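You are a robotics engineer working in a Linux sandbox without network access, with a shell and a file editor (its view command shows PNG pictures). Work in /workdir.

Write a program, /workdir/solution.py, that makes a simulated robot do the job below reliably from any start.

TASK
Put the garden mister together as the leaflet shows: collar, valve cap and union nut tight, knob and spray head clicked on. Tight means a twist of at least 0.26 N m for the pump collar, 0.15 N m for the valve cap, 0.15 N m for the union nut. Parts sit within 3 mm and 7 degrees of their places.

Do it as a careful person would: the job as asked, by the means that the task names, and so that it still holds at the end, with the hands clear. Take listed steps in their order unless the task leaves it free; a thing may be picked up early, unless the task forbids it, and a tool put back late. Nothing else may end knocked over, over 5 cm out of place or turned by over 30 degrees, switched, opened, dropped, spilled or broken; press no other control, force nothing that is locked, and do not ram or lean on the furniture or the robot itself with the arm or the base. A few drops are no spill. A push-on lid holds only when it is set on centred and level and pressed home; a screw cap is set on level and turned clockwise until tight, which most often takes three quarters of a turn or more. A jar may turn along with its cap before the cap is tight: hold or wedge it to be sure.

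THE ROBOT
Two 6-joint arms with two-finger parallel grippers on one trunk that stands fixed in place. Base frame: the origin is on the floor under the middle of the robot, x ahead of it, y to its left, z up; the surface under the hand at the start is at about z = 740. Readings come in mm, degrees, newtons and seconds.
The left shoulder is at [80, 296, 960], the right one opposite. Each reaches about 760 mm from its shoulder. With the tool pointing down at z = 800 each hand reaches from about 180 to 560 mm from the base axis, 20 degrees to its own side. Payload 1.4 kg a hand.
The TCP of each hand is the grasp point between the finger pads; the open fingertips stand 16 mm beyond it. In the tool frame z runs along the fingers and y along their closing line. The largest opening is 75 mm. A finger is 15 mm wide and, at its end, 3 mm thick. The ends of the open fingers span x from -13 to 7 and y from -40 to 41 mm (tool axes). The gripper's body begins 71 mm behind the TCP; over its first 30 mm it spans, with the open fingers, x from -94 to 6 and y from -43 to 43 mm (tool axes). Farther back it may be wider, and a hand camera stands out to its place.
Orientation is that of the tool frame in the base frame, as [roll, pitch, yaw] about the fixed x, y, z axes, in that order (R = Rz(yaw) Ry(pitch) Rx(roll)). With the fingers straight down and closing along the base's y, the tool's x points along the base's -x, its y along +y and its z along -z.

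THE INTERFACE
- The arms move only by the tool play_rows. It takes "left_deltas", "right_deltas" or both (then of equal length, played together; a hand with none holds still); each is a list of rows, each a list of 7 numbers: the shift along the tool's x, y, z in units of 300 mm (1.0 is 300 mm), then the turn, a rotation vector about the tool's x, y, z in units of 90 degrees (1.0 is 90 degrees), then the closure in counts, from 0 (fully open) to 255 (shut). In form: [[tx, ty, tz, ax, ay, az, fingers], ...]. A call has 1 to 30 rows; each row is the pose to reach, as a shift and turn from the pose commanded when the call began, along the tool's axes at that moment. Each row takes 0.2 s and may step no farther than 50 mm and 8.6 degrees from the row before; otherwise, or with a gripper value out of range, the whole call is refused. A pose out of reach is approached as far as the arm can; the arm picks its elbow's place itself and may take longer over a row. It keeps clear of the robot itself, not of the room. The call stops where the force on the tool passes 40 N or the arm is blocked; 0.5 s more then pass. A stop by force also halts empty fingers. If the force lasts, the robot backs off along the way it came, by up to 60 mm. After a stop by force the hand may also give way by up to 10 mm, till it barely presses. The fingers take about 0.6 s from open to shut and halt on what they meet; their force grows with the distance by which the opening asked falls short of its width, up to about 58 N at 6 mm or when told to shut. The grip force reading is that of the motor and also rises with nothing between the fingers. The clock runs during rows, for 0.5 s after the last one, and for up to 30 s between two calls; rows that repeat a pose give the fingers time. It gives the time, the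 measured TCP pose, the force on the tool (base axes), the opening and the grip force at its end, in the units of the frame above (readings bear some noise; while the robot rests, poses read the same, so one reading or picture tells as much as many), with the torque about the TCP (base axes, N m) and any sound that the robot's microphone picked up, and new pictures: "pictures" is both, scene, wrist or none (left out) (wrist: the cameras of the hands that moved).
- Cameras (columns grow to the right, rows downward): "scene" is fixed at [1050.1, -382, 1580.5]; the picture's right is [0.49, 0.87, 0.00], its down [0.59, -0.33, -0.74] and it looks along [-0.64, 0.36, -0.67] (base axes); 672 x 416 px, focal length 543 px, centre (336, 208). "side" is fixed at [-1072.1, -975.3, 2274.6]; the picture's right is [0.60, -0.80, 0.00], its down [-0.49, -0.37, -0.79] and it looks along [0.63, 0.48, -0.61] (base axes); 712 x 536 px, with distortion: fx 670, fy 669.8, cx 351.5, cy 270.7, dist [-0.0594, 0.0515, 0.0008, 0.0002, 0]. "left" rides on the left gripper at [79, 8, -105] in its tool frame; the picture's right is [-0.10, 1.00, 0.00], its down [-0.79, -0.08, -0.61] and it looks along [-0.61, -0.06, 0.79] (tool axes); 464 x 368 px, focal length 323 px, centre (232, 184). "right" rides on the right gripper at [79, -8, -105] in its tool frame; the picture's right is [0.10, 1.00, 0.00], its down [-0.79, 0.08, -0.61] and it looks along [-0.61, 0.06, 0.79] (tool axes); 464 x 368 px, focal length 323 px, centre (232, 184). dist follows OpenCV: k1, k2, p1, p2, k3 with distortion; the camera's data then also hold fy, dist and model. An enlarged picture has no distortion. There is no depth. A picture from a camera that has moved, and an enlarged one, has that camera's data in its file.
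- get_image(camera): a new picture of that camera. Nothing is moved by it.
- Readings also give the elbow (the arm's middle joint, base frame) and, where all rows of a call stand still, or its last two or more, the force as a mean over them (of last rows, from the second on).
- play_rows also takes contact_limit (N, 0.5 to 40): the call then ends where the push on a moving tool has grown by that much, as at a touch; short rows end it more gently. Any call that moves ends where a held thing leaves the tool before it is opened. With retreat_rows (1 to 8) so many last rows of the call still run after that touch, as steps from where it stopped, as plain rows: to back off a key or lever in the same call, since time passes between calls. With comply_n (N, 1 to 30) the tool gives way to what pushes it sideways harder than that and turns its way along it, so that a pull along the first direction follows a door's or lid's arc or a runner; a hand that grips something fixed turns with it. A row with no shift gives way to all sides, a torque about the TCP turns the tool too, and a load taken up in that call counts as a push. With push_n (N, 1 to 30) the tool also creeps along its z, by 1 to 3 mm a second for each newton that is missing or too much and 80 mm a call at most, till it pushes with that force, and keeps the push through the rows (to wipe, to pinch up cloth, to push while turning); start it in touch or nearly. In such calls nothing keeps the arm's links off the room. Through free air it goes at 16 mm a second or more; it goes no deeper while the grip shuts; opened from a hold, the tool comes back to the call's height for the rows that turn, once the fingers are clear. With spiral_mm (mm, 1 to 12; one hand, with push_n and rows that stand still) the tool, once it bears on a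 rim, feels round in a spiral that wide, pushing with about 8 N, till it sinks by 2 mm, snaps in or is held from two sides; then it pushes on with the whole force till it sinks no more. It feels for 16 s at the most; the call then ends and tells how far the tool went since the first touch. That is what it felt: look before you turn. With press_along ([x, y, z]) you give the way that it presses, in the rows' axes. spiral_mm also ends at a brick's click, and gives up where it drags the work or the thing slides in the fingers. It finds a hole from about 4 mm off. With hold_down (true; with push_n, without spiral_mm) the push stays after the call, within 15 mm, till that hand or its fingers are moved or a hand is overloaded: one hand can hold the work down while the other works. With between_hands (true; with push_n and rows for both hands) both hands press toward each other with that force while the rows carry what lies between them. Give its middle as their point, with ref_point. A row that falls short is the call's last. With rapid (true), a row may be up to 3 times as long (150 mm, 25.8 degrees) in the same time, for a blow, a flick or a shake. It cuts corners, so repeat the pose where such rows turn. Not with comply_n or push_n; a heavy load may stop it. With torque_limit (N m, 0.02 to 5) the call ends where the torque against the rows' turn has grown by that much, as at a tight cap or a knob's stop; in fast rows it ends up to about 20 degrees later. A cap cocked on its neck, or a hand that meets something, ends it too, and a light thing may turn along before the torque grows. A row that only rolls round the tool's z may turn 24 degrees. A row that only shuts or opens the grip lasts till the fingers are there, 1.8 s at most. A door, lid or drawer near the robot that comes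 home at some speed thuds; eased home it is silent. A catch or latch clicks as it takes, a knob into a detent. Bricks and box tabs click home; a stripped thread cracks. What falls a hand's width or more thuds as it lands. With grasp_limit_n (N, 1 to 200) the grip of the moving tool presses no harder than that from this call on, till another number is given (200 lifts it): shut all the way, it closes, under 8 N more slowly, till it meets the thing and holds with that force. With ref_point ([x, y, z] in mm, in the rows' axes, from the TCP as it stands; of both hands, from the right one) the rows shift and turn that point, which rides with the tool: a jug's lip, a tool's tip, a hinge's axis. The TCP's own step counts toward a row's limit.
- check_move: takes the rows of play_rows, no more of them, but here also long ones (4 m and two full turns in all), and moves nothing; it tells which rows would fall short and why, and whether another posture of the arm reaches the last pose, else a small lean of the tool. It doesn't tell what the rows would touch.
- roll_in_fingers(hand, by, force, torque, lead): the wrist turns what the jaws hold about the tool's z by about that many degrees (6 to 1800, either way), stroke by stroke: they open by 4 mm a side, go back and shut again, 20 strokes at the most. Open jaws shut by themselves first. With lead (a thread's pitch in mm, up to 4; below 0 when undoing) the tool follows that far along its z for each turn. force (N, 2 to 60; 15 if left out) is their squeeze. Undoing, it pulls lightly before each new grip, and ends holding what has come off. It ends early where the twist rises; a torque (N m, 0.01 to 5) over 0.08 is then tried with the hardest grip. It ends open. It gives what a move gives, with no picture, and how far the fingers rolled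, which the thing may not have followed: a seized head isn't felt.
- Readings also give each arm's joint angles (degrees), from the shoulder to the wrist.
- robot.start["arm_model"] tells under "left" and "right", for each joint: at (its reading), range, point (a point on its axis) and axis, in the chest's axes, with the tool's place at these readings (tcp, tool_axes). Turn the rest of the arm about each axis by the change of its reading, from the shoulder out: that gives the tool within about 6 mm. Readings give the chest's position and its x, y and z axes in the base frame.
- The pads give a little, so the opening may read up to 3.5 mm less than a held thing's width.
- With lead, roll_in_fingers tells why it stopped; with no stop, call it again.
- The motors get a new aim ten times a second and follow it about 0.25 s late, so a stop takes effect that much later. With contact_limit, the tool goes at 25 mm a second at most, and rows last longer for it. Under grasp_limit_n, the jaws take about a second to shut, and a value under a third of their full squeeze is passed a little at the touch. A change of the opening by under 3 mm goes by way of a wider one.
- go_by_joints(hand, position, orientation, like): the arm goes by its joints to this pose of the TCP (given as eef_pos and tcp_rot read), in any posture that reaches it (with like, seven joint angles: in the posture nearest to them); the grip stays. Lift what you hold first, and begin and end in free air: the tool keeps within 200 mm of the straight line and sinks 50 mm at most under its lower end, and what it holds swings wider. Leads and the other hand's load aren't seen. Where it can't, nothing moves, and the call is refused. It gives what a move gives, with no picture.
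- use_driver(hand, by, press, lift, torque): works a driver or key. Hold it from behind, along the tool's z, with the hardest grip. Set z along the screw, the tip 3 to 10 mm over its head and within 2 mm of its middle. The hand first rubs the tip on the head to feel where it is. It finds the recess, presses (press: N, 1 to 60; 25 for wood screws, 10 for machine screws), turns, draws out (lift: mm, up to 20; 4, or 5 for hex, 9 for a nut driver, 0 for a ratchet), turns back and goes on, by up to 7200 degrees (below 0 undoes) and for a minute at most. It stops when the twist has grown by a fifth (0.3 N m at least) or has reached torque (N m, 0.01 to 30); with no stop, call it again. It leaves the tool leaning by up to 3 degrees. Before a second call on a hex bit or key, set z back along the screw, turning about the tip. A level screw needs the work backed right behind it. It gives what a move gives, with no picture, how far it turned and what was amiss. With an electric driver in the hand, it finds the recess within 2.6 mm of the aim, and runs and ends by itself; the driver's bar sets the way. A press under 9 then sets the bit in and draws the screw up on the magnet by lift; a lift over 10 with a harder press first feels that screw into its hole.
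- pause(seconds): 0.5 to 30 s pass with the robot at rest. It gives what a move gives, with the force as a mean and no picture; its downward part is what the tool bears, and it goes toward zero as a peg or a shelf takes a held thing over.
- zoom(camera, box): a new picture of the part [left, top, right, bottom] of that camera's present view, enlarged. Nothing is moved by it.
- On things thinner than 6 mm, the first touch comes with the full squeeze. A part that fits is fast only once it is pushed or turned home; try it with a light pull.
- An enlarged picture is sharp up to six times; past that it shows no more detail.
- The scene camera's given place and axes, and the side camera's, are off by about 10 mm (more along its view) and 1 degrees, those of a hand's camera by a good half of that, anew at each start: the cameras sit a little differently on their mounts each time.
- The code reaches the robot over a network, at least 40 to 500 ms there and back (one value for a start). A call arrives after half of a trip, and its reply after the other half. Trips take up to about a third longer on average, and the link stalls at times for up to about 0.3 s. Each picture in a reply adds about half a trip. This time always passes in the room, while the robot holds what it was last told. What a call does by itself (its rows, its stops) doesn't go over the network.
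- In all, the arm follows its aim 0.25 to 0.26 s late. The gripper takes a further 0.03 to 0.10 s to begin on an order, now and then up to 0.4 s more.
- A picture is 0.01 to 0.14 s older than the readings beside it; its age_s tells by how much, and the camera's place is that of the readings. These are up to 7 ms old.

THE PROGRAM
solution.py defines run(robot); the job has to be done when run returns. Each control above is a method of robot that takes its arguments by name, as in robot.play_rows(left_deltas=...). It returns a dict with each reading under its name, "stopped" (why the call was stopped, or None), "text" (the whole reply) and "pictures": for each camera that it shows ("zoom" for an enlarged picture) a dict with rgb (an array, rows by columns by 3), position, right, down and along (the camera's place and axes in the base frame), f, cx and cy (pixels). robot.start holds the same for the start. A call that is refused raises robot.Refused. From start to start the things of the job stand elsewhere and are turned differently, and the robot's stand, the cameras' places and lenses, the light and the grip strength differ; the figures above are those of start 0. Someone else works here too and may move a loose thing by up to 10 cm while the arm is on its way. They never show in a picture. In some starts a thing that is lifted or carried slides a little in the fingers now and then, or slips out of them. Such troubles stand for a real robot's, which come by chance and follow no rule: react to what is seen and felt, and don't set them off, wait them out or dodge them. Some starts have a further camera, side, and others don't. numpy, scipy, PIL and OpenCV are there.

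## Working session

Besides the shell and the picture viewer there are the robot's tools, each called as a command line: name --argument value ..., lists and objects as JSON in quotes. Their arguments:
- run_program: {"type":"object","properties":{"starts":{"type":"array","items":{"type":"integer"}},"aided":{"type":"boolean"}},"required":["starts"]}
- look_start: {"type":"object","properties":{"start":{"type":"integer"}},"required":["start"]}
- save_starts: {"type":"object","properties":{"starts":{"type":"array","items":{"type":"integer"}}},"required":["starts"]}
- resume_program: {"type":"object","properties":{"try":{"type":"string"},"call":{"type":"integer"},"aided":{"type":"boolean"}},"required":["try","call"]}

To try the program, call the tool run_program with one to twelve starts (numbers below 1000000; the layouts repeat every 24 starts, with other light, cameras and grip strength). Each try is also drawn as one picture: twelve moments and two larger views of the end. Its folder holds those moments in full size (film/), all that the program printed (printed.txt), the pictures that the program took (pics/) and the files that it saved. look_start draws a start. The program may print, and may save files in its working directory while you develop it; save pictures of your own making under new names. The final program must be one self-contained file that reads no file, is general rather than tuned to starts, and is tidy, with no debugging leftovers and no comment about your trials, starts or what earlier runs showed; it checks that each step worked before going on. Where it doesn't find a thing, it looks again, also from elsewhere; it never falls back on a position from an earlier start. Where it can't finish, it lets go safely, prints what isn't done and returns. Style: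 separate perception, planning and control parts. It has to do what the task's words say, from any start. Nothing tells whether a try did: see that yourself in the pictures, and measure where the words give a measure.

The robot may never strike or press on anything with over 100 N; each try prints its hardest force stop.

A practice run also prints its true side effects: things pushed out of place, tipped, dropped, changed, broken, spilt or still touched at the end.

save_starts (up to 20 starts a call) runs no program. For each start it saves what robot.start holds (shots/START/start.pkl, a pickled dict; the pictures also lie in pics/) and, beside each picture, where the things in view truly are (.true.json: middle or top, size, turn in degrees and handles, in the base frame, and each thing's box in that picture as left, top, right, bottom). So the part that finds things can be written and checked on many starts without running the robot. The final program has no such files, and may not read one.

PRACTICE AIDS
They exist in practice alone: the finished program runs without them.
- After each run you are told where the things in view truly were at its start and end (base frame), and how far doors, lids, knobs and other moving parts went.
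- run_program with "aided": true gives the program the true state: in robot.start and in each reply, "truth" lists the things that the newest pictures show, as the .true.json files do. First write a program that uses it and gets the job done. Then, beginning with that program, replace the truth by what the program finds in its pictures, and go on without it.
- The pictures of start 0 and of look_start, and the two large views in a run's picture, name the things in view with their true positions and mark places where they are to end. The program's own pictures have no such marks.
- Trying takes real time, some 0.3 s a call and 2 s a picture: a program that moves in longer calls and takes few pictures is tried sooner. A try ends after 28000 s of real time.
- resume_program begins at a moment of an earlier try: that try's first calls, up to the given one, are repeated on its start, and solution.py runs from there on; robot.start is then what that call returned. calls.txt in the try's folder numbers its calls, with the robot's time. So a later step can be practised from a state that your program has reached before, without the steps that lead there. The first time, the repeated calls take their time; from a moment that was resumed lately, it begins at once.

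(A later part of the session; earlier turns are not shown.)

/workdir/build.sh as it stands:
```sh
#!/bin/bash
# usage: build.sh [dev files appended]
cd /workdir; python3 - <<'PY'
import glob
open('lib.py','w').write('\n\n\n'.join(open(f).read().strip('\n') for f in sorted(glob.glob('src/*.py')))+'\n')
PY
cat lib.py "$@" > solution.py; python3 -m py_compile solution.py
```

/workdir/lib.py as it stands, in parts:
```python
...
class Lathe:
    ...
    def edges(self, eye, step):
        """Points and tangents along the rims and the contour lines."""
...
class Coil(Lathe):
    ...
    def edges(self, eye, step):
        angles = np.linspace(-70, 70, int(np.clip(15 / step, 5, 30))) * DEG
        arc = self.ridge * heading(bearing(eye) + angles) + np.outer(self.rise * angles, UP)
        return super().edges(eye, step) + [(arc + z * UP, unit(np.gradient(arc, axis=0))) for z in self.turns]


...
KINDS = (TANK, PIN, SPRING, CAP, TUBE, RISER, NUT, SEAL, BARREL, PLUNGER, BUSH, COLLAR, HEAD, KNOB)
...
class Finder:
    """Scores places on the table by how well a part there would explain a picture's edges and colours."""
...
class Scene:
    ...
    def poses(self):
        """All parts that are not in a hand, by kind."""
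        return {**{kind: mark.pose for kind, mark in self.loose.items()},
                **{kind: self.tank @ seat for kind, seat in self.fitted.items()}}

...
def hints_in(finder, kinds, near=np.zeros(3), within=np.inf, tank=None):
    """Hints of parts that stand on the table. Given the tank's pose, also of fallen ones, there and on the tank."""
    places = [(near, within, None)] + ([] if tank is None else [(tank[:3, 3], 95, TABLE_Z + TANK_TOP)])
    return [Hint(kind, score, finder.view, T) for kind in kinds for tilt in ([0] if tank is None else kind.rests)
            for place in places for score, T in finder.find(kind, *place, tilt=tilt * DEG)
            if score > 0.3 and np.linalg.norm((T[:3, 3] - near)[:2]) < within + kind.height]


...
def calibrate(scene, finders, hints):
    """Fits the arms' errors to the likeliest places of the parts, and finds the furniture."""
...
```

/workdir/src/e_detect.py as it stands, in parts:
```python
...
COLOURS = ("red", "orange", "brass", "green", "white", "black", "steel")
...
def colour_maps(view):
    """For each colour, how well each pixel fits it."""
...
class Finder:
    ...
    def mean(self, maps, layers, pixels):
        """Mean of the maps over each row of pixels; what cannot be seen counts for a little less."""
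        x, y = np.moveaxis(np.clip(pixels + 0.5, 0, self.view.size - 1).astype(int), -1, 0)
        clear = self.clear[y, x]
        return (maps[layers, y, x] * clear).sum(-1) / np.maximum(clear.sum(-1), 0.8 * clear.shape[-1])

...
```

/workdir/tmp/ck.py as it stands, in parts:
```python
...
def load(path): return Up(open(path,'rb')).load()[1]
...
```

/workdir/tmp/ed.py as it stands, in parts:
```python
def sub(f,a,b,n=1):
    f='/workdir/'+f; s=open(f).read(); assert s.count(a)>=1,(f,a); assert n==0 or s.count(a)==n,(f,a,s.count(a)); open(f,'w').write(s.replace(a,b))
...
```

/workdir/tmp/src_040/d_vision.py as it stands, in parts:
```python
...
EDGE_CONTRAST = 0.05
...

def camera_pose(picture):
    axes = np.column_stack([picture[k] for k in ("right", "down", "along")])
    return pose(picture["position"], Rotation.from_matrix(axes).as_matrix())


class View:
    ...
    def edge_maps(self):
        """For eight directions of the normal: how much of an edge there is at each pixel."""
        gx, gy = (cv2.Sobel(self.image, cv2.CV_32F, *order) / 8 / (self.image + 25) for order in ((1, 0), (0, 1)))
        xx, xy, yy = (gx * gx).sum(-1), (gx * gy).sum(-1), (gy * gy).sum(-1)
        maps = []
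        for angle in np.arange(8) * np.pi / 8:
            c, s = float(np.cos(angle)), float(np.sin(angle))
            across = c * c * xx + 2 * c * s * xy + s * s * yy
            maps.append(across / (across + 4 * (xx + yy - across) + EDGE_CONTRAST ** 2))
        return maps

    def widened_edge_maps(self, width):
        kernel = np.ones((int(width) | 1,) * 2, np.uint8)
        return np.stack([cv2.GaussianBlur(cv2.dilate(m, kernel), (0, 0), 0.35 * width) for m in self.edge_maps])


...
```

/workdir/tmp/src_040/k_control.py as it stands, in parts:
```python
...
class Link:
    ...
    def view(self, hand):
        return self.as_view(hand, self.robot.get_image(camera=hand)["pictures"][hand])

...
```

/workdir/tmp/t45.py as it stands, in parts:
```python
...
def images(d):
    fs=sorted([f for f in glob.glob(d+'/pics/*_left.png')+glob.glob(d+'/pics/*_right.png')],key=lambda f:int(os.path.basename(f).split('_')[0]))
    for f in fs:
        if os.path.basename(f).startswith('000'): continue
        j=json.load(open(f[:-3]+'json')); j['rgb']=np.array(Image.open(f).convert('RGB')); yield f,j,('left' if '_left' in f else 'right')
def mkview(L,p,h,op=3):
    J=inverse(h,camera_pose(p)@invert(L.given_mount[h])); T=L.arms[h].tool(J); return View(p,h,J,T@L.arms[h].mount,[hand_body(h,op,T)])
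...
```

run_program --starts '[16,17,18,19,20,21,22,23,10,12,13,15]' --aided true

```text
start 16: the program ran to its end; ended at 161 s after 51 calls; force stops 0; side effects: none; picture: runs/042_start16/film.png
truly, at the start (base frame, mm): garden mister tank middle [462.0, 36.0, 811.0], turned -167.0 degrees; neck seal middle [621.0, 446.0, 744.0], turned 15.0 degrees; pump barrel middle [473.0, 427.0, 794.0], turned 151.0 degrees; pump plunger middle [409.0, 228.0, 808.0], turned -107.0 degrees; guide bush middle [506.0, 198.0, 752.0], turned 81.0 degrees; valve pin middle [292.0, -58.0, 759.0], turned -165.0 degrees; valve spring middle [329.0, -82.0, 750.0], turned 86.0 degrees; dip tube middle [530.0, -207.0, 802.0], turned -86.0 degrees; riser pipe middle [434.0, 181.0, 777.0], turned 147.0 degrees; pump collar middle [344.0, 407.0, 759.0], turned -107.0 degrees; pump knob middle [382.0, 572.0, 755.0], turned -125.0 degrees; valve cap middle [514.0, -99.0, 751.0], turned 169.0 degrees; union nut middle [521.0, -314.0, 757.0], turned -128.0 degrees; spray head middle [577.0, -350.0, 759.0], turned -160.0 degrees; parts tray middle [435.0, -284.0, 757.0], turned -86.0 degrees; parts tray middle [433.0, 393.0, 746.0], turned -79.0 degrees
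truly, at the end (base frame, mm): garden mister tank middle [462.0, 36.0, 811.0], turned -167.0 degrees; neck seal middle [621.0, 446.0, 744.0], turned 15.0 degrees; pump barrel middle [473.0, 427.0, 794.0], turned 151.0 degrees; pump plunger middle [409.0, 228.0, 808.0], turned -107.0 degrees; guide bush middle [506.0, 198.0, 752.0], turned 81.0 degrees; valve pin middle [292.0, -58.0, 759.0], turned -165.0 degrees; valve spring middle [329.0, -82.0, 750.0], turned 86.0 degrees; dip tube middle [530.0, -207.0, 802.0], turned -86.0 degrees; riser pipe middle [434.0, 181.0, 777.0], turned 147.0 degrees; pump collar middle [344.0, 407.0, 759.0], turned -107.0 degrees; pump knob middle [382.0, 572.0, 755.0], turned -125.0 degrees; valve cap middle [514.0, -99.0, 751.0], turned 169.0 degrees; union nut middle [521.0, -314.0, 757.0], turned -128.0 degrees; spray head middle [577.0, -350.0, 759.0], turned -160.0 degrees; parts tray middle [433.0, 393.0, 746.0], turned -79.0 degrees; parts tray middle [435.0, -284.0, 757.0], turned -86.0 degrees

start 17: the simulator could not run this start; take another

start 18: the program ran to its end; ended at 177 s after 77 calls; force stops 0; side effects: none; picture: runs/042_start18/film.png
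truly, at the start (base frame, mm): garden mister tank middle [420.0, 60.0, 811.0], turned 169.0 degrees; neck seal middle [616.0, 289.0, 748.0], turned -111.0 degrees; pump barrel middle [603.0, 121.0, 790.0], turned -95.0 degrees; pump plunger middle [605.0, -94.0, 808.0], turned 57.0 degrees; guide bush middle [539.0, 309.0, 756.0], turned 130.0 degrees; valve pin middle [486.0, -435.0, 763.0], turned 116.0 degrees; valve spring middle [313.0, -136.0, 750.0], turned -144.0 degrees; dip tube middle [595.0, -286.0, 802.0], turned -93.0 degrees; riser pipe middle [480.0, -85.0, 777.0], turned 173.0 degrees; pump collar middle [364.0, 340.0, 759.0], turned 83.0 degrees; pump knob middle [633.0, 1.0, 755.0], turned 6.0 degrees; valve cap middle [356.0, -105.0, 751.0], turned -160.0 degrees; union nut middle [509.0, -390.0, 757.0], turned 53.0 degrees; spray head middle [358.0, -369.0, 759.0], turned 20.0 degrees; parts tray middle [481.0, 305.0, 746.0], turned -94.0 degrees; parts tray middle [491.0, -350.0, 757.0], turned -93.0 degrees
truly, at the end (base frame, mm): garden mister tank middle [420.0, 60.0, 811.0], turned 169.0 degrees; neck seal middle [616.0, 289.0, 748.0], turned -111.0 degrees; pump barrel middle [603.0, 121.0, 790.0], turned -95.0 degrees; pump plunger middle [605.0, -94.0, 808.0], turned 57.0 degrees; guide bush middle [539.0, 309.0, 756.0], turned 130.0 degrees; valve pin middle [486.0, -435.0, 763.0], turned 116.0 degrees; valve spring middle [313.0, -136.0, 750.0], turned -144.0 degrees; dip tube middle [595.0, -286.0, 802.0], turned -93.0 degrees; riser pipe middle [480.0, -85.0, 777.0], turned 173.0 degrees; pump collar middle [364.0, 340.0, 759.0], turned 83.0 degrees; pump knob middle [463.0, 254.0, 759.0], turned 46.0 degrees; valve cap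 middle [356.0, -105.0, 751.0], turned -160.0 degrees; union nut middle [509.0, -390.0, 757.0], turned 53.0 degrees; spray head middle [358.0, -369.0, 759.0], turned 20.0 degrees; parts tray middle [491.0, -350.0, 757.0], turned -93.0 degrees; parts tray middle [481.0, 305.0, 746.0], turned -94.0 degrees

start 19: the simulator could not run this start; take another

start 20: the simulator could not run this start; take another

start 21: the program did not end by itself; ended at 25 s after 21 calls; force stops 0; side effects: none; picture: runs/042_start21/film.png
truly, at the start (base frame, mm): garden mister tank middle [521.0, -1.0, 811.0], turned -91.0 degrees; neck seal middle [378.0, 205.0, 748.0], turned -31.0 degrees; pump barrel middle [564.0, 297.0, 794.0], turned -14.0 degrees; pump plunger middle [395.0, -14.0, 808.0], turned 68.0 degrees; guide bush middle [416.0, 106.0, 752.0], turned 95.0 degrees; valve pin middle [662.0, -144.0, 759.0], turned 153.0 degrees; valve spring middle [497.0, -156.0, 750.0], turned -140.0 degrees; dip tube middle [567.0, -307.0, 802.0], turned -92.0 degrees; riser pipe middle [348.0, -56.0, 777.0], turned 174.0 degrees; pump collar middle [480.0, 221.0, 759.0], turned 128.0 degrees; pump knob middle [422.0, 303.0, 759.0], turned -52.0 degrees; valve cap middle [368.0, -110.0, 751.0], turned -126.0 degrees; union nut middle [730.0, -258.0, 753.0], turned -52.0 degrees; spray head middle [593.0, -357.0, 759.0], turned 127.0 degrees; parts tray middle [481.0, 295.0, 746.0], turned -88.0 degrees; parts tray middle [465.0, -373.0, 757.0], turned -92.0 degrees
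truly, at the end (base frame, mm): garden mister tank middle [521.0, -1.0, 811.0], turned -91.0 degrees; neck seal middle [378.0, 205.0, 748.0], turned -31.0 degrees; pump barrel middle [564.0, 297.0, 794.0], turned -14.0 degrees; pump plunger middle [395.0, -14.0, 808.0], turned 68.0 degrees; guide bush middle [416.0, 106.0, 752.0], turned 95.0 degrees; valve pin middle [662.0, -144.0, 759.0], turned 153.0 degrees; valve spring middle [497.0, -156.0, 750.0], turned -140.0 degrees; dip tube middle [567.0, -307.0, 802.0], turned -92.0 degrees; riser pipe middle [348.0, -56.0, 777.0], turned 174.0 degrees; pump collar middle [480.0, 221.0, 759.0], turned 128.0 degrees; pump knob middle [422.0, 303.0, 759.0], turned -52.0 degrees; valve cap middle [368.0, -110.0, 751.0], turned -126.0 degrees; union nut middle [730.0, -258.0, 753.0], turned -52.0 degrees; spray head middle [593.0, -357.0, 759.0], turned 127.0 degrees; parts tray middle [465.0, -373.0, 757.0], turned -92.0 degrees; parts tray middle [481.0, 295.0, 746.0], turned -88.0 degrees

start 22: the simulator could not run this start; take another

start 23: the simulator could not run this start; take another

start 10: the simulator could not run this start; take another

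start 12: the simulator could not run this start; take another

start 13: the program ran to its end; ended at 207 s after 81 calls; force stops 0; side effects: none; picture: runs/042_start13/film.png
truly, at the start (base frame, mm): garden mister tank middle [564.0, -28.0, 811.0], turned -92.0 degrees; neck seal middle [381.0, 15.0, 744.0], turned -163.0 degrees; pump barrel middle [502.0, 287.0, 794.0], turned -136.0 degrees; pump plunger middle [551.0, 206.0, 811.0], turned -123.0 degrees; guide bush middle [303.0, 233.0, 754.0], turned 144.0 degrees; valve pin middle [524.0, -256.0, 763.0], turned -79.0 degrees; valve spring middle [561.0, -346.0, 754.0], turned -45.0 degrees; dip tube middle [583.0, -268.0, 802.0], turned -85.0 degrees; riser pipe middle [390.0, -152.0, 777.0], turned 113.0 degrees; pump collar middle [372.0, 373.0, 759.0], turned 38.0 degrees; pump knob middle [702.0, 388.0, 755.0], turned 31.0 degrees; valve cap middle [426.0, -49.0, 751.0], turned 104.0 degrees; union nut middle [616.0, -442.0, 757.0], turned 106.0 degrees; spray head middle [365.0, -334.0, 759.0], turned 99.0 degrees; parts tray middle [485.0, 290.0, 746.0], turned -90.0 degrees; parts tray middle [489.0, -346.0, 757.0], turned -85.0 degrees
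truly, at the end (base frame, mm): garden mister tank middle [564.0, -28.0, 811.0], turned -92.0 degrees; neck seal middle [381.0, 15.0, 744.0], turned -163.0 degrees; pump barrel middle [502.0, 287.0, 794.0], turned -136.0 degrees; pump plunger middle [551.0, 206.0, 811.0], turned -123.0 degrees; guide bush middle [490.0, 98.0, 752.0], turned 135.0 degrees; valve pin middle [524.0, -256.0, 763.0], turned -79.0 degrees; valve spring middle [561.0, -346.0, 754.0], turned -45.0 degrees; dip tube middle [583.0, -268.0, 802.0], turned -85.0 degrees; riser pipe middle [390.0, -152.0, 777.0], turned 113.0 degrees; pump collar middle [372.0, 373.0, 759.0], turned 38.0 degrees; pump knob middle [702.0, 388.0, 755.0], turned 31.0 degrees; valve cap middle [426.0, -49.0, 751.0], turned 104.0 degrees; union nut middle [616.0, -442.0, 757.0], turned 106.0 degrees; spray head middle [365.0, -334.0, 759.0], turned 99.0 degrees; parts tray middle [489.0, -346.0, 757.0], turned -85.0 degrees; parts tray middle [485.0, 290.0, 746.0], turned -90.0 degrees

start 15: the program ran to its end; ended at 538 s after 240 calls; force stops 0; side effects: none; picture: runs/042_start15/film.png
truly, at the start (base frame, mm): garden mister tank middle [485.0, 2.0, 811.0], turned 139.0 degrees; neck seal middle [282.0, -110.0, 744.0], turned -105.0 degrees; pump barrel middle [449.0, 308.0, 794.0], turned 124.0 degrees; pump plunger middle [505.0, 416.0, 811.0], turned 4.0 degrees; guide bush middle [270.0, 40.0, 752.0], turned 51.0 degrees; valve pin middle [436.0, -430.0, 763.0], turned -91.0 degrees; valve spring middle [421.0, -232.0, 754.0], turned -124.0 degrees; dip tube middle [535.0, -270.0, 802.0], turned -90.0 degrees; riser pipe middle [527.0, -186.0, 777.0], turned 34.0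 degrees; pump collar middle [338.0, 303.0, 759.0], turned 90.0 degrees; pump knob middle [338.0, 407.0, 759.0], turned -136.0 degrees; valve cap middle [445.0, -498.0, 751.0], turned -147.0 degrees; union nut middle [355.0, -531.0, 753.0], turned -156.0 degrees; spray head middle [249.0, -287.0, 749.0], turned -129.0 degrees; parts tray middle [435.0, -340.0, 757.0], turned -90.0 degrees; parts tray middle [427.0, 308.0, 746.0], turned -94.0 degrees
truly, at the end (base frame, mm): garden mister tank middle [493.0, -4.0, 811.0], turned 139.0 degrees; neck seal middle [282.0, -110.0, 744.0], turned -105.0 degrees; pump barrel middle [448.0, 308.0, 794.0], turned 124.0 degrees; pump plunger middle [505.0, 416.0, 811.0], turned 4.0 degrees; guide bush middle [270.0, 40.0, 752.0], turned 51.0 degrees; valve pin middle [435.0, -428.0, 763.0], turned -92.0 degrees; valve spring middle [422.0, -230.0, 754.0], turned -125.0 degrees; dip tube middle [535.0, -269.0, 802.0], turned -90.0 degrees; riser pipe middle [527.0, -186.0, 777.0], turned 34.0 degrees; pump collar middle [338.0, 303.0, 759.0], turned 90.0 degrees; pump knob middle [338.0, 407.0, 759.0], turned -136.0 degrees; valve cap middle [445.0, -498.0, 751.0], turned -147.0 degrees; union nut middle [355.0, -531.0, 753.0], turned -156.0 degrees; spray head middle [363.0, 237.0, 759.0], turned 122.0 degrees; parts tray middle [435.0, -338.0, 757.0], turned -90.0 degrees; parts tray middle [426.0, 308.0, 746.0], turned -94.0 degrees
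```

```bash
cd /workdir; ls runs | tail -14; free -m; for s in 21; do ls runs/042_start$s; cat runs/042_start$s/printed.txt | tail; tail -3 runs/042_start$s/calls.txt; done; for d in runs/04[12]_*; do echo "== $d"; grep -E "=====|TROUBLE|SEARCH|PUTDOWN|MOVED|!!|POS|SPECIAL|Error|missing" $d/log.txt | grep -v "changed by as much" | cut -c1-190; done
```

```text
040_start14
040_start15
042_start10
042_start12
042_start13
042_start15
042_start16
042_start17
042_start18
042_start19
042_start20
042_start21
042_start22
042_start23
               total        used        free      shared  buff/cache   available
Mem:            3984         403        3471          13         356        3580
Swap:              0           0           0
calls.txt
film
film.png
log.txt
pics
printed.txt
solution.py
19 24.4 s play_rows
20 24.4 s get_image
21 24.6 s get_image
== runs/042_start10
== runs/042_start12
== runs/042_start13
[53] missing [] tank ([564.0, -28.0, 811.0], -92.0)
[53] POS tank [-10.6 -23.2] -92 0 ([564.0, -28.0, 811.0], [740.0, 882.0], -92.0, 0)
[53] POS valve pin [-11.1   1.2] 0 0 ([524.0, -256.0, 763.0], [744.0, 782.0], -79.0, 0)
[53] POS valve spring [-10.9  -0.4] 0 0 ([561.0, -346.0, 754.0], [744.0, 764.0], -45.0, 0)
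[53] POS valve cap [-9.8  1.8] 0 0 ([426.0, -49.0, 751.0], [740.0, 761.0], 104.0, 0)
[53] POS dip tube [-9.2  1.4] 0 0 ([583.0, -268.0, 802.0], [744.0, 861.0], -85.0, 0)
[53] POS riser pipe [-9.5  2.4] 0 0 ([390.0, -152.0, 777.0], [740.0, 814.0], 113.0, 0)
[53] POS union nut [-11.5  -0.5] 0 0 ([616.0, -442.0, 757.0], [744.0, 769.0], 106.0, 0)
[53] POS neck seal [-10.1   2. ] 0 0 ([381.0, 15.0, 744.0], [740.0, 749.0], -163.0, 0)
[53] POS pump barrel [-8.   2.5] 0 0 ([502.0, 287.0, 794.0], [744.0, 844.0], -136.0, 0)
[53] POS pump plunger [-8.9  2.6] 0 0 ([551.0, 206.0, 811.0], [744.0, 879.0], -123.0, 0)
[53] POS guide bush [-8.   0.9] 0 0 ([303.0, 233.0, 754.0], [738.0, 771.0], 144.0, 10)
[53] POS pump collar [-9.   4.4] 0 0 ([372.0, 373.0, 759.0], [744.0, 774.0], 38.0, 0)
[53] POS spray head [-23.9  -0.5] 9 0 ([365.0, -334.0, 759.0], [744.0, 774.0], 99.0, 0)
[53] POS pump knob [-8.7  2.8] 0 0 ([702.0, 388.0, 755.0], [740.0, 770.0], 31.0, 0)
[53] SPECIAL guide bush 244
[53] ===== guide bush ('right', 35, 0, -3.6, True) at [295.  233.9 751.7] tilt 0 true ([303.0, 233.0, 754.0], [738.0, 771.0], 144.0, 10) 3s
[67] PUTDOWN right [480. 100. 740.] tilt 0
[78] SPECIAL OK guide bush 1
== runs/042_start15
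[150] SEARCH ['spray head'] missing ['spray head'] 94 calls 157s true ([249.0, -287.0, 749.0], [735.0, 764.0], -129.0, 90)
[169] SEARCH ['spray head'] missing [] 19 calls 24s true ([249.0, -287.0, 749.0], [735.0, 764.0], -129.0, 90)
[169] missing [] tank ([485.0, 2.0, 811.0], 139.0)
[169] POS tank [-31.5  18.4] 139 0 ([485.0, 2.0, 811.0], [740.0, 882.0], 139.0, 0)
[169] POS valve spring [-7.4  2.6] 0 0 ([421.0, -232.0, 754.0], [744.0, 764.0], -124.0, 0)
[169] POS dip tube [-7.  5.] 0 0 ([535.0, -270.0, 802.0], [744.0, 861.0], -90.0, 0)
[169] POS riser pipe [-7.8  4.6] 0 0 ([527.0, -186.0, 777.0], [740.0, 814.0], 34.0, 0)
[169] POS neck seal [-9.7  2.2] 0 0 ([282.0, -110.0, 744.0], [740.0, 749.0], -105.0, 0)
[169] POS pump barrel [-7.5  0. ] 0 0 ([449.0, 308.0, 794.0], [744.0, 844.0], 124.0, 0)
[169] POS guide bush [-9.   2.2] 0 0 ([270.0, 40.0, 752.0], [740.0, 764.0], 51.0, 0)
[169] POS pump collar [-8.9  1.8] 0 0 ([338.0, 303.0, 759.0], [744.0, 774.0], 90.0, 0)
[169] POS spray head [-21.3  -8.8] 49 90 ([249.0, -287.0, 749.0], [735.0, 764.0], -129.0, 90)
[169] POS pump knob [-7.6  1.6] 0 0 ([338.0, 407.0, 759.0], [744.0, 774.0], -136.0, 0)
[169] SPECIAL spray head 179
[169] ===== spray head ('right', 110, 0, -18.3, False) at [ 227.7 -295.8  751.8] tilt 90 true ([249.0, -287.0, 749.0], [735.0, 764.0], -129.0, 90) 4s
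[181] PUTDOWN right [ 318.7 -274.8  755. ] tilt 90
[198] SEARCH ['spray head'] missing [] 10 calls 13s true ([341.0, -265.0, 753.0], [739.0, 768.0], 177.0, 90)
[198] ===== spray head ('left', 41, 0, -7.3, False) at [ 319.5 -259.8  756.5] tilt 91 true ([341.0, -265.0, 753.0], [739.0, 768.0], 177.0, 90) 3s
[204]   !! None ['left hand out of reach, approached as far as the arm can: row 3 (row 3: the arm would meet the other arm; short by 7.0 mm and 0.0 degrees)']
[204] TROUBLE the left arm was stopped ([341.0, -265.0, 753.0], [739.0, 768.0], 177.0, 90)
[205] ===== spray head ('left', 41, 0, -7.3, False) at [ 319.5 -259.8  756.5] tilt 91 true ([341.0, -265.0, 753.0], [739.0, 768.0], 177.0, 90) 3s
[217] PUTDOWN left [339.3 236.2 746.8] tilt 15
[228] MOVED spray head [375.0, 230.0, 759.0] -> [363.0, 237.0, 759.0] tilt 0
[237] SEARCH ['spray head'] missing [] 9 calls 11s true ([363.0, 237.0, 759.0], [744.0, 774.0], 122.0, 0)
[238] SPECIAL OK spray head 2
== runs/042_start16
[49] missing [] tank ([462.0, 36.0, 811.0], -167.0)
[49] POS tank [-29.    0.6] -167 0 ([462.0, 36.0, 811.0], [740.0, 882.0], -167.0, 0)
[49] POS spray head [  5.7 -10.2] 111 0 ([577.0, -350.0, 759.0], [744.0, 774.0], -160.0, 0)
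== runs/042_start17
== runs/042_start18
[51] missing [] tank ([420.0, 60.0, 811.0], 169.0)
[51] POS tank [-21.8   3.5] 170 0 ([420.0, 60.0, 811.0], [740.0, 882.0], 169.0, 0)
[51] POS valve pin [7.  1.4] 0 0 ([486.0, -435.0, 763.0], [744.0, 782.0], 116.0, 0)
[51] POS union nut [7.7 2.3] 0 0 ([509.0, -390.0, 757.0], [744.0, 769.0], 53.0, 0)
[51] POS spray head [ 3.1 13.4] -70 0 ([358.0, -369.0, 759.0], [744.0, 774.0], 20.0, 0)
[51] SPECIAL pump knob 649
[51] ===== pump knob ('left', 40, 0, -3.6, True) at [635.9   1.8 754.5] tilt 0 true ([633.0, 1.0, 755.0], [740.0, 770.0], 6.0, 0) 3s
[63] PUTDOWN left [460. 260. 744.] tilt 0
[75] SPECIAL OK pump knob 1
== runs/042_start19
== runs/042_start20
== runs/042_start21
== runs/042_start22
== runs/042_start23
```

```bash
cd /workdir && sed -n 135,276p src/d_vision.py; grep -n "edge_maps\|\.colours\b\|\.edges\b\|\.clutter" src/*.py | cut -c1-170; cd tmp; cat > t62.py <<'E'
from t45 import *
import resource
def rss(t): print(t, resource.getrusage(resource.RUSAGE_SELF).ru_maxrss//1024,'MB',round(time.process_time(),1),'s',flush=True)
rss('import')
d='/workdir/runs/042_start16'; job=load(d+'/ck_survey.pkl'); job.observer.finders=[]; rss('loaded')
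F=[Finder(mkview(job.link,p,h)) for _,(f,p,h) in zip(range(14),images(d))]; rss('finders')
H=[x for f in F for x in hints_in(f,KINDS)]; rss('hints'); print(len(H),sum(x.score for x in H))
S=job.scene; calibrate(S,F,H); rss('calibrate'); print({k.name:T[:2,3] for k,T in S.poses().items()})
E
ls -la ../runs/042_start16/*.pkl; OMP_NUM_THREADS=1 python3 t62.py
```

```text
    def measurement(self, origin, size_doubt):
        """The twist that the picture alone suggests, and its covariance if the body's size is unsure by some share."""
        covariance, ray = invert(self.information + invert(spread(100, 1))), origin - self.view.eye
        return covariance @ self.pull, covariance + block_diag(np.outer(ray, ray) * size_doubt ** 2, 0, 0, 0)

    @property
    def weak_side(self):
        """How well the outline is matched in the three worst of eight directions from its middle."""
        pixels = self.view.project(self.points)
        pixels -= (pixels.min(0) + pixels.max(0)) / 2
        spans, axes = np.linalg.eigh(np.cov(pixels.T))
        sectors = np.round(bearing(pixels @ axes / np.sqrt(spans + 1)) / (np.pi / 4)) % 8
        return np.mean(sorted(self.matches[sectors == sector].mean() for sector in np.unique(sectors))[:3])


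def visible_outline(view, body, screens, spacing):
    depth = max(view.local(body.pose[:3, 3])[2], 80)
    points, tangents = body.outline(view.eye, spacing * depth / view.f)
    seen = view.shows(points, screens)
    motion = view.pixel_motion(points[seen], body.pose[:3, 3])
    tangents = unit(np.einsum("nij,nj->ni", motion[..., :3], tangents[seen]) + 1e-9)
    return points[seen], tangents, motion, seen.mean()


def exposure(view, body, screens):
    """Of a body's outline within the picture, the share that is not hidden."""
    points = body.outline(view.eye, 4 * max(view.local(body.pose[:3, 3])[2], 80) / view.f)[0]
    return view.shows(points, screens).sum() / max(view.frames(view.project(points)).sum(), 60)


def coarse_twists(view, body, prior, screens, count=3):
    """The best few twists on a grid over the ways in which the prior lets the outline move most."""
    points, tangents, motion, _ = visible_outline(view, body, screens, 6)
    if len(points) < 12:
        return [], 0
    keep = np.linspace(0, len(points) - 1, min(len(points), 120)).astype(int)
    points, tangents, motion = points[keep], tangents[keep], motion[keep]
    root = np.linalg.cholesky(prior)
    across = np.einsum("ni,nij->nj", tangents[:, ::-1] * [1, -1], motion) @ root
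    _, sizes, modes = np.linalg.svd(across / np.sqrt(len(points)), full_matrices=False)
    step = 1.5
    while np.prod(2 * np.floor(3 * sizes / step) + 1) > 12000:
        step *= 1.2
    axes = [np.arange(-np.floor(3 * s / step), np.floor(3 * s / step) + 1) * step / max(s, 1e-6) for s in sizes]
    grid = np.stack(np.meshgrid(*axes), -1).reshape(-1, 6)
    grid = grid[(grid ** 2).sum(1) < 13]
    twists = grid @ modes @ root.T
    origin = body.pose[:3, 3]
    places = view.project(apply(pose(origin + twists[:, :3], rotation(twists[:, 3:])), points - origin))
    places = np.clip(places + 0.5, 0, view.size - 1).astype(int)
    scores = view.widened_edge_maps(1.6 * step)[direction_bins(tangents), places[..., 1], places[..., 0]].mean(1)
    scores -= 0.005 * (grid ** 2).sum(1)
    found = []
    while len(found) < count and scores.max() > 0:
        best = scores.argmax()
        found.append(twists[best])
        scores[np.linalg.norm((grid - grid[best]) * sizes, axis=1) < 2.1 * step] = 0
    return found, step


def refine(view, body, prior, screens, twist, blur):
    """Draws the outline onto the edges near it, with ever less tolerance."""
    stiffness, finest = invert(prior), max(0.8, body.ragged * 0.18 * view.f / np.linalg.norm(body.pose[:3, 3] - view.eye))
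    for tolerance in np.geomspace(max(blur, 1.5, finest), finest, 5):
        T = moved(body.pose, twist)
        points, tangents, motion, share = visible_outline(view, Body(body.pieces, T), screens, 4)
        if len(points) < 15:
            return None
        normals = tangents[:, ::-1] * [1, -1]
        offsets, strengths = view.edges_across(view.project(points), normals, 3 * tolerance + 1)
        J, change = np.einsum("ni,nij->nj", normals, motion), np.zeros(6)
        for _ in range(3):
            match = strengths * np.exp(-0.5 * ((offsets - (J @ change)[:, None]) / tolerance) ** 2)
            weights = match / (match.sum(1, keepdims=True) + 0.3) / tolerance ** 2 / max(3, len(J) / 40)
            information, pull = (J.T * weights.sum(1)) @ J, J.T @ (weights * offsets).sum(1)
            change = np.linalg.solve(information + stiffness, pull - stiffness @ twist)
        twist = twist + change
    quality = match.max(1).mean() - 0.004 * twist @ stiffness @ twist
    return Sighting(view, moved(body.pose, twist), information, pull - information @ change, quality, share, points, match.max(1))


def sight(view, body, prior, screens=()):
    """Finds a body near its expected pose; `prior` is the covariance of its twist from there.

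    A ragged outline tells little of how far away the body is, or how it leans.
    """
    twists, step = coarse_twists(view, body, prior, screens)
    found = [refine(view, body, prior, screens, twist, 1.3 * step) for twist in twists]
    seen = max(filter(None, found), key=lambda s: s.quality, default=None)
    if seen and body.ragged:
        twist, covariance = seen.measurement(seen.pose[:3, 3], 0.06)
        seen.information = invert(covariance + spread(0.3, 3 * DEG, 1.0))
        seen.pull = seen.information @ twist
    return seen


def nozzle_matches(seen):
    """How well each point in view on the spray head's nozzle is matched."""
    return seen.matches[np.linalg.norm(apply(invert(seen.pose), seen.points)[:, :2], axis=1) > HEAD.radius + 2]


def convincing(seen, kind):
    """Whether a sighting is good. A nozzle in view has to fit, and of the mister at least two ports."""
    if not seen or kind is HEAD and len(nozzle := nozzle_matches(seen)) > 20 and nozzle.mean() < 0.35:
        return False
    if kind is not TANK:
        return seen.quality > 0.45 * kind.clarity and seen.share > 0.2
    along = apply(invert(seen.pose), seen.points)[:, 0]
    ports = [matches.mean() for port in PORTS if len(matches := seen.matches[abs(along - port) < 33]) > 20]
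    return seen.quality > 0.36 and sum(match > 0.27 for match in ports) > 1


@lru_cache(maxsize=200)
def hand_blocks(hand, opening):
    return [(Block(piece, 0.8), pose()) for piece in hand_pieces(hand, opening)[:-2]]


def hand_body(hand, opening, T):
    return Body(hand_blocks(hand, round(2 * opening) / 2), T)


def fuse(T, prior, sightings):
    """The pose and its covariance, from an expected pose and sightings of it."""
    covariance = invert(invert(prior) + sum(s.information for s in sightings))
    return moved(T, covariance @ sum(s.information @ twist_between(T, s.pose) + s.pull for s in sightings)), covariance


def fit_mount(views, opening):
    """The camera's pose on the hand, from views of the open fingers whose camera is given in the tool frame."""
    lever = carry(views[0].eye, np.zeros(3))
    prior = lever @ spread(6, 0.5 * DEG) @ lever.T
    edges = [(Wire(finger_points(edge, side, opening)), pose()) for edge in FINGER_EDGES for side in (-1, 1)]
    best = []
    for guess in filter(None, [sight(view, Body(edges, pose()), prior) for view in views]):
        found = [refine(view, Body(edges, guess.pose), spread(1, 0.3 * DEG), (), np.zeros(6), 2) for view in views]
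        best = max(best, [s for s in found if s and s.quality > 0.5], key=lambda ss: sum(s.quality for s in ss))
    if len(best) < 2:
        raise Trouble("the fingers do not show in the hand's camera")
    return invert(fuse(pose(), prior, best)[0]) @ views[0].camera


src/b_parts.py:43:                    found += Wire([r0 * out + z0 * UP, r1 * out + z1 * UP]).edges(eye, step)
src/b_parts.py:62:        return super().edges(eye, step) + [(arc + z * UP, unit(np.gradient(arc, axis=0))) for z in self.turns]
src/b_parts.py:131:            for p, t in shape.edges(apply(invert(T), eye), step):
src/d_vision.py:103:    def edge_maps(self):
src/d_vision.py:114:    def widened_edge_maps(self, width):
src/d_vision.py:116:        return np.stack([cv2.GaussianBlur(cv2.dilate(m, kernel), (0, 0), 0.35 * width) for m in self.edge_maps])
src/d_vision.py:186:    scores = view.widened_edge_maps(1.6 * step)[direction_bins(tangents), places[..., 1], places[..., 0]].mean(1)
src/e_detect.py:45:    spots = np.concatenate([r * heading(angles) + z * UP for r, z, _ in kind.colours])
src/e_detect.py:46:    colours = np.repeat([COLOURS.index(c) for _, _, c in kind.colours], len(angles))
src/e_detect.py:67:        self.view, self.colours, self.edges = view, colour_maps(view), view.widened_edge_maps(3)
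src/e_detect.py:68:        self.clutter = self.edges.mean(0, keepdims=True)
src/e_detect.py:90:            colour = self.mean(self.colours, colours, view.project(apply(poses[group], spots)))
src/e_detect.py:93:            edges = self.mean(self.edges, direction_bins(ahead - pixels), pixels)
src/e_detect.py:95:            if kind.colours[0][2] != "white":
src/e_detect.py:96:                colour -= 0.6 * self.mean(self.colours, colours[0], pixels)
src/e_detect.py:97:            scores[group] = np.sqrt(np.maximum(colour, 0)) * (edges - 0.5 * self.mean(self.clutter, 0, pixels))
src/e_detect.py:106:        scores = sum(self.mean(self.colours, c, view.project(apply(poses, spots[colours == c])))
src/e_detect.py:111:            scores[i] += self.mean(self.edges, direction_bins(view.project(points + tangents) - pixels), pixels)
src/e_detect.py:118:        return (self.colours[COLOURS.index("green"), y, x] - 0.35).sum() / len(points)
-rw-r--r-- 1 agent agent 1071617 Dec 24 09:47 ../runs/042_start16/ck_survey.pkl
import 81 MB 0.6 s
loaded 82 MB 0.6 s
finders 353 MB 1.5 s
hints 422 MB 31.8 s
289 125.83882053602554
calibrate 422 MB 41.3 s
{'spray head': array([ 584.6, -359.6]), 'union nut': array([ 523.3, -312.9]), 'pump plunger': array([407.8, 230.2]), 'pump barrel': array([476.5, 429.9]), 'neck seal': array([623.4, 447.7]), 'valve cap': array([511.9, -95.5]), 'guide bush': array([505.4, 198.1]), 'dip tube': array([ 531.5, -203. ]), 'pump knob': array([386.1, 576.4]), 'tank': array([432.6,  34.5]), 'riser pipe': array([432.1, 182.3]), 'valve pin': array([287.8, -56.2]), 'pump collar': array([345.9, 411.2]), 'valve spring': array([ 434.2, -220.4])}
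```

```bash
cd /workdir/tmp && python3 - <<'E'
from ed import sub
sub('src/d_vision.py','''def camera_pose(picture):''','''def as_bytes(shares):
    return np.uint8(255 * shares + 0.5)


def camera_pose(picture):''')
sub('src/d_vision.py','''how much of an edge there is at each pixel."""''','''how much of an edge there is at each pixel, up to 255."""''')
sub('src/d_vision.py','''maps.append(across / (across + 4 * (xx + yy - across) + EDGE_CONTRAST ** 2))''','''maps.append(as_bytes(across / (across + 4 * (xx + yy - across) + EDGE_CONTRAST ** 2)))''')
sub('src/d_vision.py','''places[..., 1], places[..., 0]].mean(1)
''','''places[..., 1], places[..., 0]].mean(1) / 255
''')
sub('src/e_detect.py','''view, colour_maps(view), view.widened_edge_maps(3)
        self.clutter = self.edges.mean(0, keepdims=True)''','''view, as_bytes(colour_maps(view)), view.widened_edge_maps(3)
        self.clutter = as_bytes(self.edges.mean(0, keepdims=True) / 255)''')
sub('src/e_detect.py','''(maps[layers, y, x] * clear).sum(-1) / np.maximum''','''(maps[layers, y, x] * clear).sum(-1) / 255 / np.maximum''')
sub('src/e_detect.py','''(self.colours[COLOURS.index("green"), y, x] - 0.35)''','''(self.colours[COLOURS.index("green"), y, x] / 255 - 0.35)''')
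E
cd ..; ./build.sh dev/h.py dev/x12.py; cd tmp;  OMP_NUM_THREADS=1 python3 t62.py; sed -n 1,190p ../src/k_control.py
```

```text
import 81 MB 0.4 s
loaded 82 MB 0.4 s
finders 202 MB 1.2 s
hints 265 MB 31.1 s
288 125.4514143109847
calibrate 265 MB 40.6 s
{'spray head': array([ 584.6, -359.6]), 'union nut': array([ 523.3, -312.9]), 'pump plunger': array([407.9, 230.2]), 'pump barrel': array([476.5, 429.9]), 'neck seal': array([623.4, 447.7]), 'valve cap': array([511.9, -95.5]), 'guide bush': array([505.4, 198.1]), 'dip tube': array([ 531.5, -203. ]), 'pump knob': array([386.1, 576.4]), 'tank': array([432.6,  34.5]), 'riser pipe': array([432.1, 182.3]), 'valve pin': array([287.8, -56.2]), 'pump collar': array([345.9, 411.2]), 'valve spring': array([ 434.2, -220.4])}
# ======================================================================================
# Control: the link to the robot
# ======================================================================================


def read_pose(reply, hand):
    return pose(reply[f"{hand}_eef_pos"], Rotation.from_euler("xyz", reply[f"{hand}_tcp_rot"], degrees=True).as_matrix())


def eased(count):
    """Fractions of a way that start and end gently."""
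    t = np.arange(1, count + 1) / count
    return 0.5 * t + 0.5 * t * t * (3 - 2 * t)


class Link:
    """Moves the arms in true poses and hands back pictures as views.

    `aims` are the joint angles at which the arms would come to rest in free air, and `pushes` the forces that the
    commands add to them by way of the joints' softness.
    """

    def __init__(self, robot, scene):
        self.robot, self.scene, self.arms, self.reply = robot, scene, scene.arms, robot.start
        self.closure = dict.fromkeys(HANDS, 0.0)
        self.first_pictures = {hand: self.reply["pictures"][hand] for hand in HANDS}
        self.given_mount = {h: invert(read_pose(self.reply, h)) @ camera_pose(self.first_pictures[h]) for h in HANDS}
        self.aims = {hand: self.joints(hand) for hand in HANDS}
        self.pushes = {hand: np.zeros(3) for hand in HANDS}
        self.clicks = 0

    def joints(self, hand):
        return inverse(hand, read_pose(self.reply, hand))

    def tool(self, hand):
        return self.arms[hand].tool(self.joints(hand))

    def aim(self, hand):
        return self.arms[hand].tool(self.aims[hand])

    def opening(self, hand):
        return self.reply[f"{hand}_width"]

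    def force(self, hand):
        return np.array(self.reply[f"{hand}_force"])

    def twist(self, hand, centre):
        """The torque with which the hand turns something clockwise about the vertical through a point."""
        return self.reply[f"{hand}_wrist_torque"][2] + np.cross(self.tool(hand)[:3, 3] - centre, self.force(hand))[2] / 1000

    @property
    def crowded(self):
        """Whether the last move ended because the robot found the arms too near each other."""
        return "other arm" in self.reply["text"]

    def play(self, paths, new_pushes=None, **options):
        """Plays joint paths of equal length and goes over to new pushes on the way; both are given by hand.

        Returns whether they ran to their end.
        """
        tracks = {}
        for hand, path in paths.items():
            pushes = np.linspace(self.pushes[hand], (new_pushes or self.pushes).get(hand), max(len(path), 2))
            tracks[hand] = np.hstack([np.vstack([self.aims[hand], path]), np.vstack([pushes, pushes[-1]])[:len(path) + 1]])
        while True:
            commands = {hand: forward(hand, bent(hand, track[:, :6], track[:, 6:])) for hand, track in tracks.items()}
            steps = np.concatenate([twist_between(poses[:-1], poses[1:]) for poses in commands.values()])
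            if (np.linalg.norm(steps.reshape(-1, 2, 3), axis=-1) < [45, 8 * DEG]).all():
                break
            tracks = {hand: np.insert(t, range(1, len(t)), (t[:-1] + t[1:]) / 2, 0) for hand, t in tracks.items()}
        for first in range(0, len(steps) // len(paths), 30):
            rows = {}
            for hand, poses in commands.items():
                moves = invert(poses[first]) @ poses[first + 1:first + 31]
                rows[f"{hand}_deltas"] = np.column_stack([moves[:, :3, 3] / 300, rotation_vector(moves[:, :3, :3]) / (90 * DEG),
                                                          np.full(len(moves), self.closure[hand])]).tolist()
            self.reply = self.robot.play_rows(**rows, pictures="none", **options)
            self.clicks += bool(re.search("heard:.*(snap|click)", self.reply["text"]))
            self.scene.arm_margin += 8 * self.crowded
            cut_short = self.reply["stopped"] or "out of reach" in self.reply["text"]
            for hand, track in tracks.items():
                self.aims[hand], self.pushes[hand] = (self.joints(hand), np.zeros(3)) if cut_short else np.split(
                    track[:first + 31][-1], [6])
            if cut_short:
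                return False
        return True

    def relax(self, hand):
        """Takes the arm to be at rest where it is."""
        self.aims[hand], self.pushes[hand] = self.joints(hand), np.zeros(3)

    def stay(self, hand, rows=2, push=None, **options):
        return self.play({hand: np.tile(self.aims[hand], (rows, 1))}, None if push is None else {hand: push}, **options)

    def let_up(self, hand):
        """Takes the strain off an arm, if there is any, and leaves it where it is."""
        shift, turn = distance(self.tool(hand), self.aim(hand))
        if self.pushes[hand].any() or shift > 2.5 or turn > 1.5 * DEG:
            self.play({hand: np.linspace(self.aims[hand], self.joints(hand), 5)[1:]}, {hand: np.zeros(3)})

    def push_for(self, hand, force):
        """The push that should make a tool in touch bear straight down with that force, going by what it feels now."""
        return self.pushes[hand] + 0.5 * (self.force(hand) - force * UP)

    def press(self, hand, force):
        """Bears straight down on what the tool touches. Returns whether the tool found a hold."""
        for push in range(5):
            if not self.stay(hand, 3 if push else 5, push=self.push_for(hand, force) if push else -force * UP):
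                return False
            if distance(self.tool(hand), self.aim(hand))[0] > 12:
                self.let_up(hand)
                return False
            if np.linalg.norm(self.force(hand) - force * UP) < 3:
                break
        return True

    def swing(self, routes, **options):
        """Goes by the joints through the stops of each hand's route."""
        paths = {}
        for hand, stops in routes.items():
            stops = np.array([self.aims[hand], *stops])
            fine = np.concatenate([np.linspace(a, b, 20) for a, b in zip(stops[:-1], stops[1:])])
            poses = forward(hand, fine)
            steps = twist_between(poses[:-1], poses[1:])
            effort = np.maximum(np.linalg.norm(steps[:, :3], axis=1) / 30, np.linalg.norm(steps[:, 3:], axis=1) / (5.5 * DEG))
            paths[hand] = fine, np.append(0, np.cumsum(np.maximum(effort, abs(np.diff(fine, axis=0)).max(1) / (6 * DEG))))
        fractions = np.append(eased(int(max(effort[-1] for _, effort in paths.values())) + 2), 1)
        return self.play({hand: np.column_stack([np.interp(fractions * effort[-1], effort, column) for column in fine.T])
                          for hand, (fine, effort) in paths.items()}, **options)

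    def slide(self, hand, goal, step=15.0, **options):
        """Goes to a pose in a straight line, by about `step` mm a row."""
        shift, turn = distance(self.aim(hand), goal)
        count = int(max(shift / step, turn / (4 * DEG))) + 1
        return self.play({hand: self.arms[hand].joints(blend(self.aim(hand), goal, np.append(eased(count), 1)))}, **options)

    def circle(self, hand, centre, angle, sink=0.0, new_pushes=None, **options):
        """Turns the tool about the vertical through a point. A hand that only gets a new push holds still."""
        start, fractions = self.aim(hand), np.append(eased(int(abs(angle) / (6 * DEG)) + 1), 1)
        poses = np.array([shifted(turned(start, t * angle * UP, centre), -t * sink * UP) for t in fractions])
        paths = {h: np.tile(self.aims[h], (len(poses), 1)) for h in new_pushes or ()}
        return self.play({**paths, hand: self.arms[hand].joints(poses)}, new_pushes, **options)

    def reach(self, hand, goal, step=15.0, tolerance=0.9, corrections=3):
        """Slides to a pose in free air and takes up what the soft joints fall short of it."""
        for correction in range(corrections + 1):
            shift, turn = distance(self.tool(hand), goal)
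            if shift + 60 * turn < tolerance:
                break
            if correction:
                self.aims[hand] = self.joints(hand)
            if not self.slide(hand, goal, step):
                raise Trouble(f"the {hand} arm was stopped")

    def set_opening(self, hand, opening):
        """The opening for the rows that follow."""
        self.closure[hand] = float(255 * (1 - np.clip(opening / FULL_OPENING, 0, 1)))

    def wanted_opening(self, hand):
        return FULL_OPENING * (1 - self.closure[hand] / 255)

    def grip(self, hand, opening, **options):
        self.set_opening(hand, opening)
        self.stay(hand, **options)
        return self.opening(hand)

    def as_view(self, hand, picture):
        arm = self.arms[hand]
        joints = inverse(hand, camera_pose(picture) @ invert(self.given_mount[hand]))
        hands = [hand_body(h, self.opening(h), arm.tool(joints) if h == hand else self.tool(h)) for h in HANDS]
        return View(picture, hand, joints, arm.tool(joints) @ arm.mount, hands)

    def view(self, hand):
        return self.as_view(hand, self.robot.get_image(camera=hand)["pictures"][hand])

    def closeup(self, hand, points, margin):
        """An enlarged view of some points and `margin` mm around them, or None if they are out of sight."""
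        lens = self.first_pictures[hand]
        local = apply(invert(self.tool(hand) @ self.arms[hand].mount), points)
        pixels = [lens["cx"], lens["cy"]] + lens["f"] * local[:, :2] / np.maximum(local[:, 2:], 1)
        pad = margin * lens["f"] / max(local[:, 2].min(), 50)
        low, high = np.maximum(pixels.min(0) - pad, 0), np.minimum(pixels.max(0) + pad, PICTURE_SIZE)
        if (high - low < 8).any():
            return None
        size = PICTURE_SIZE * np.clip(((high - low) / PICTURE_SIZE).max(), 1 / 5.9, 0.99)
        corner = np.clip((low + high - size) / 2, 0, PICTURE_SIZE - size)
        reply = self.robot.zoom(camera=hand, box=np.append(corner, corner + size).tolist())
        return self.as_view(hand, reply["pictures"]["zoom"])
```

```bash
cd /workdir && sed -n '/\[198\] =====/,$p' runs/042_start15/log.txt | cut -c1-200 | head -40; ls runs/042_start15/film; grep -c . runs/042_start15/calls.txt; sed -n '196,220p' runs/042_start15/calls.txt | tr '\n' ';'
```

```text
[198] ===== spray head ('left', 41, 0, -7.3, False) at [ 319.5 -259.8  756.5] tilt 91 true ([341.0, -265.0, 753.0], [739.0, 768.0], 177.0, 90) 3s
[201] inspect left spray head [ 318.3 -274.6  756.8] 0.70/1.0 [ 0.4 -8.1  3.5]
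[203] inspect left spray head [ 318.7 -282.7  760.4] 0.69/1.0 [-3.  -1.1  0.1]
[204]   !! None ['left hand out of reach, approached as far as the arm can: row 3 (row 3: the arm would meet the other arm; short by 7.0 mm and 0.0 degrees)']
[204] TROUBLE the left arm was stopped ([341.0, -265.0, 753.0], [739.0, 768.0], 177.0, 90)
[205] ===== spray head ('left', 41, 0, -7.3, False) at [ 319.5 -259.8  756.5] tilt 91 true ([341.0, -265.0, 753.0], [739.0, 768.0], 177.0, 90) 3s
[208] inspect left spray head [ 318.3 -274.6  756.8] 0.34/1.0 REJECT
[209] inspect left spray head [ 318.3 -274.6  756.8] 0.72/1.0 [ 0.6 -8.5  4.8]
[211] inspect left spray head [ 318.8 -283.1  761.6] 0.72/1.0 [-2.2 -0.2 -1.1]
[215]   grip left 20.9 {'grasp_limit_n': 40} 39.3 [-0.2  2.1  0.9]
[217]  load spray head 0.68/1.0 0.58/1.0 [ 0.9 -1.6  1.6] [-0.6  0.3 -0.7] w 20.9 true ([342.0, -262.0, 776.0], [761.0, 791.0], 174.0, 90)
[217] PUTDOWN left [339.3 236.2 746.8] tilt 15
[220]  load spray head 0.81/1.0 0.82/1.0 [-0.2  0.3 -0. ] [0.2 0.1 0.3] w 20.9 true ([358.0, 241.0, 791.0], [772.0, 810.0], 96.0, 15)
[228] MOVED spray head [375.0, 230.0, 759.0] -> [363.0, 237.0, 759.0] tilt 0
[230] inspect left spray head [343.2 229.8 742. ] 0.78/1.0 [ 0.2 -0.3  3.4]
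[231] inspect left spray head [343.2 229.8 742. ] 0.44/1.0 REJECT
[231]   hint spray head 0.70 [343.2 229.8 756.9] tilt 0 -> (np.float64(0.78), array([343.6, 229.4, 760.3]), 0)
[232] inspect left spray head [334.9 234.7 753. ] 0.14/1.0 REJECT
[233] inspect left spray head [334.9 234.7 753. ] 0.20/1.0 REJECT
[234] inspect left spray head [360.1 218.9 753. ] 0.17/1.0 REJECT
[235] inspect left spray head [360.1 218.9 753. ] 0.17/1.0 REJECT
[235]   hint spray head 0.66 [347.5 226.8 753. ] tilt 90 -> None
[236] inspect left spray head [343.2 229.8 771.7] 0.51/1.0 [ 0.3 -0.4  2.3]
[237] inspect left spray head [343.2 229.8 771.7] 0.42/1.0 REJECT
[237]   hint spray head 0.60 [343.2 229.8 756.9] tilt 180 -> (np.float64(0.51), array([344.4, 230.4, 759.2]), 175)
[237] SEARCH ['spray head'] missing [] 9 calls 11s true ([363.0, 237.0, 759.0], [744.0, 774.0], 122.0, 0)
[238] truth ('spray head', ([363.0, 237.0, 759.0], [744.0, 774.0], 122.0, 0))
[238] SPECIAL OK spray head 2
00_0s.png
01_19s.png
02_64s.png
03_118s.png
04_140s.png
05_171s.png
06_209s.png
07_248s.png
08_293s.png
09_366s.png
10_464s.png
11_538s.png
240
196 423.8 s zoom;197 424.5 s zoom;198 425.3 s zoom;199 439.1 s play_rows;200 440.9 s play_rows;201 441.3 s zoom;202 443.6 s play_rows;203 444.0 s zoom;204 445.9 s play_rows;205 447.8 s play_rows;206 455.9 s play_rows;207 457.5 s play_rows;208 457.9 s zoom;209 458.7 s zoom;210 461.0 s play_rows;211 461.4 s zoom;212 463.7 s play_rows;213 465.0 s play_rows;214 466.8 s play_rows;215 468.5 s play_rows;216 470.4 s play_rows;217 470.9 s zoom;218 504.0 s play_rows;219 506.3 s play_rows;220 506.7 s zoom;
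```

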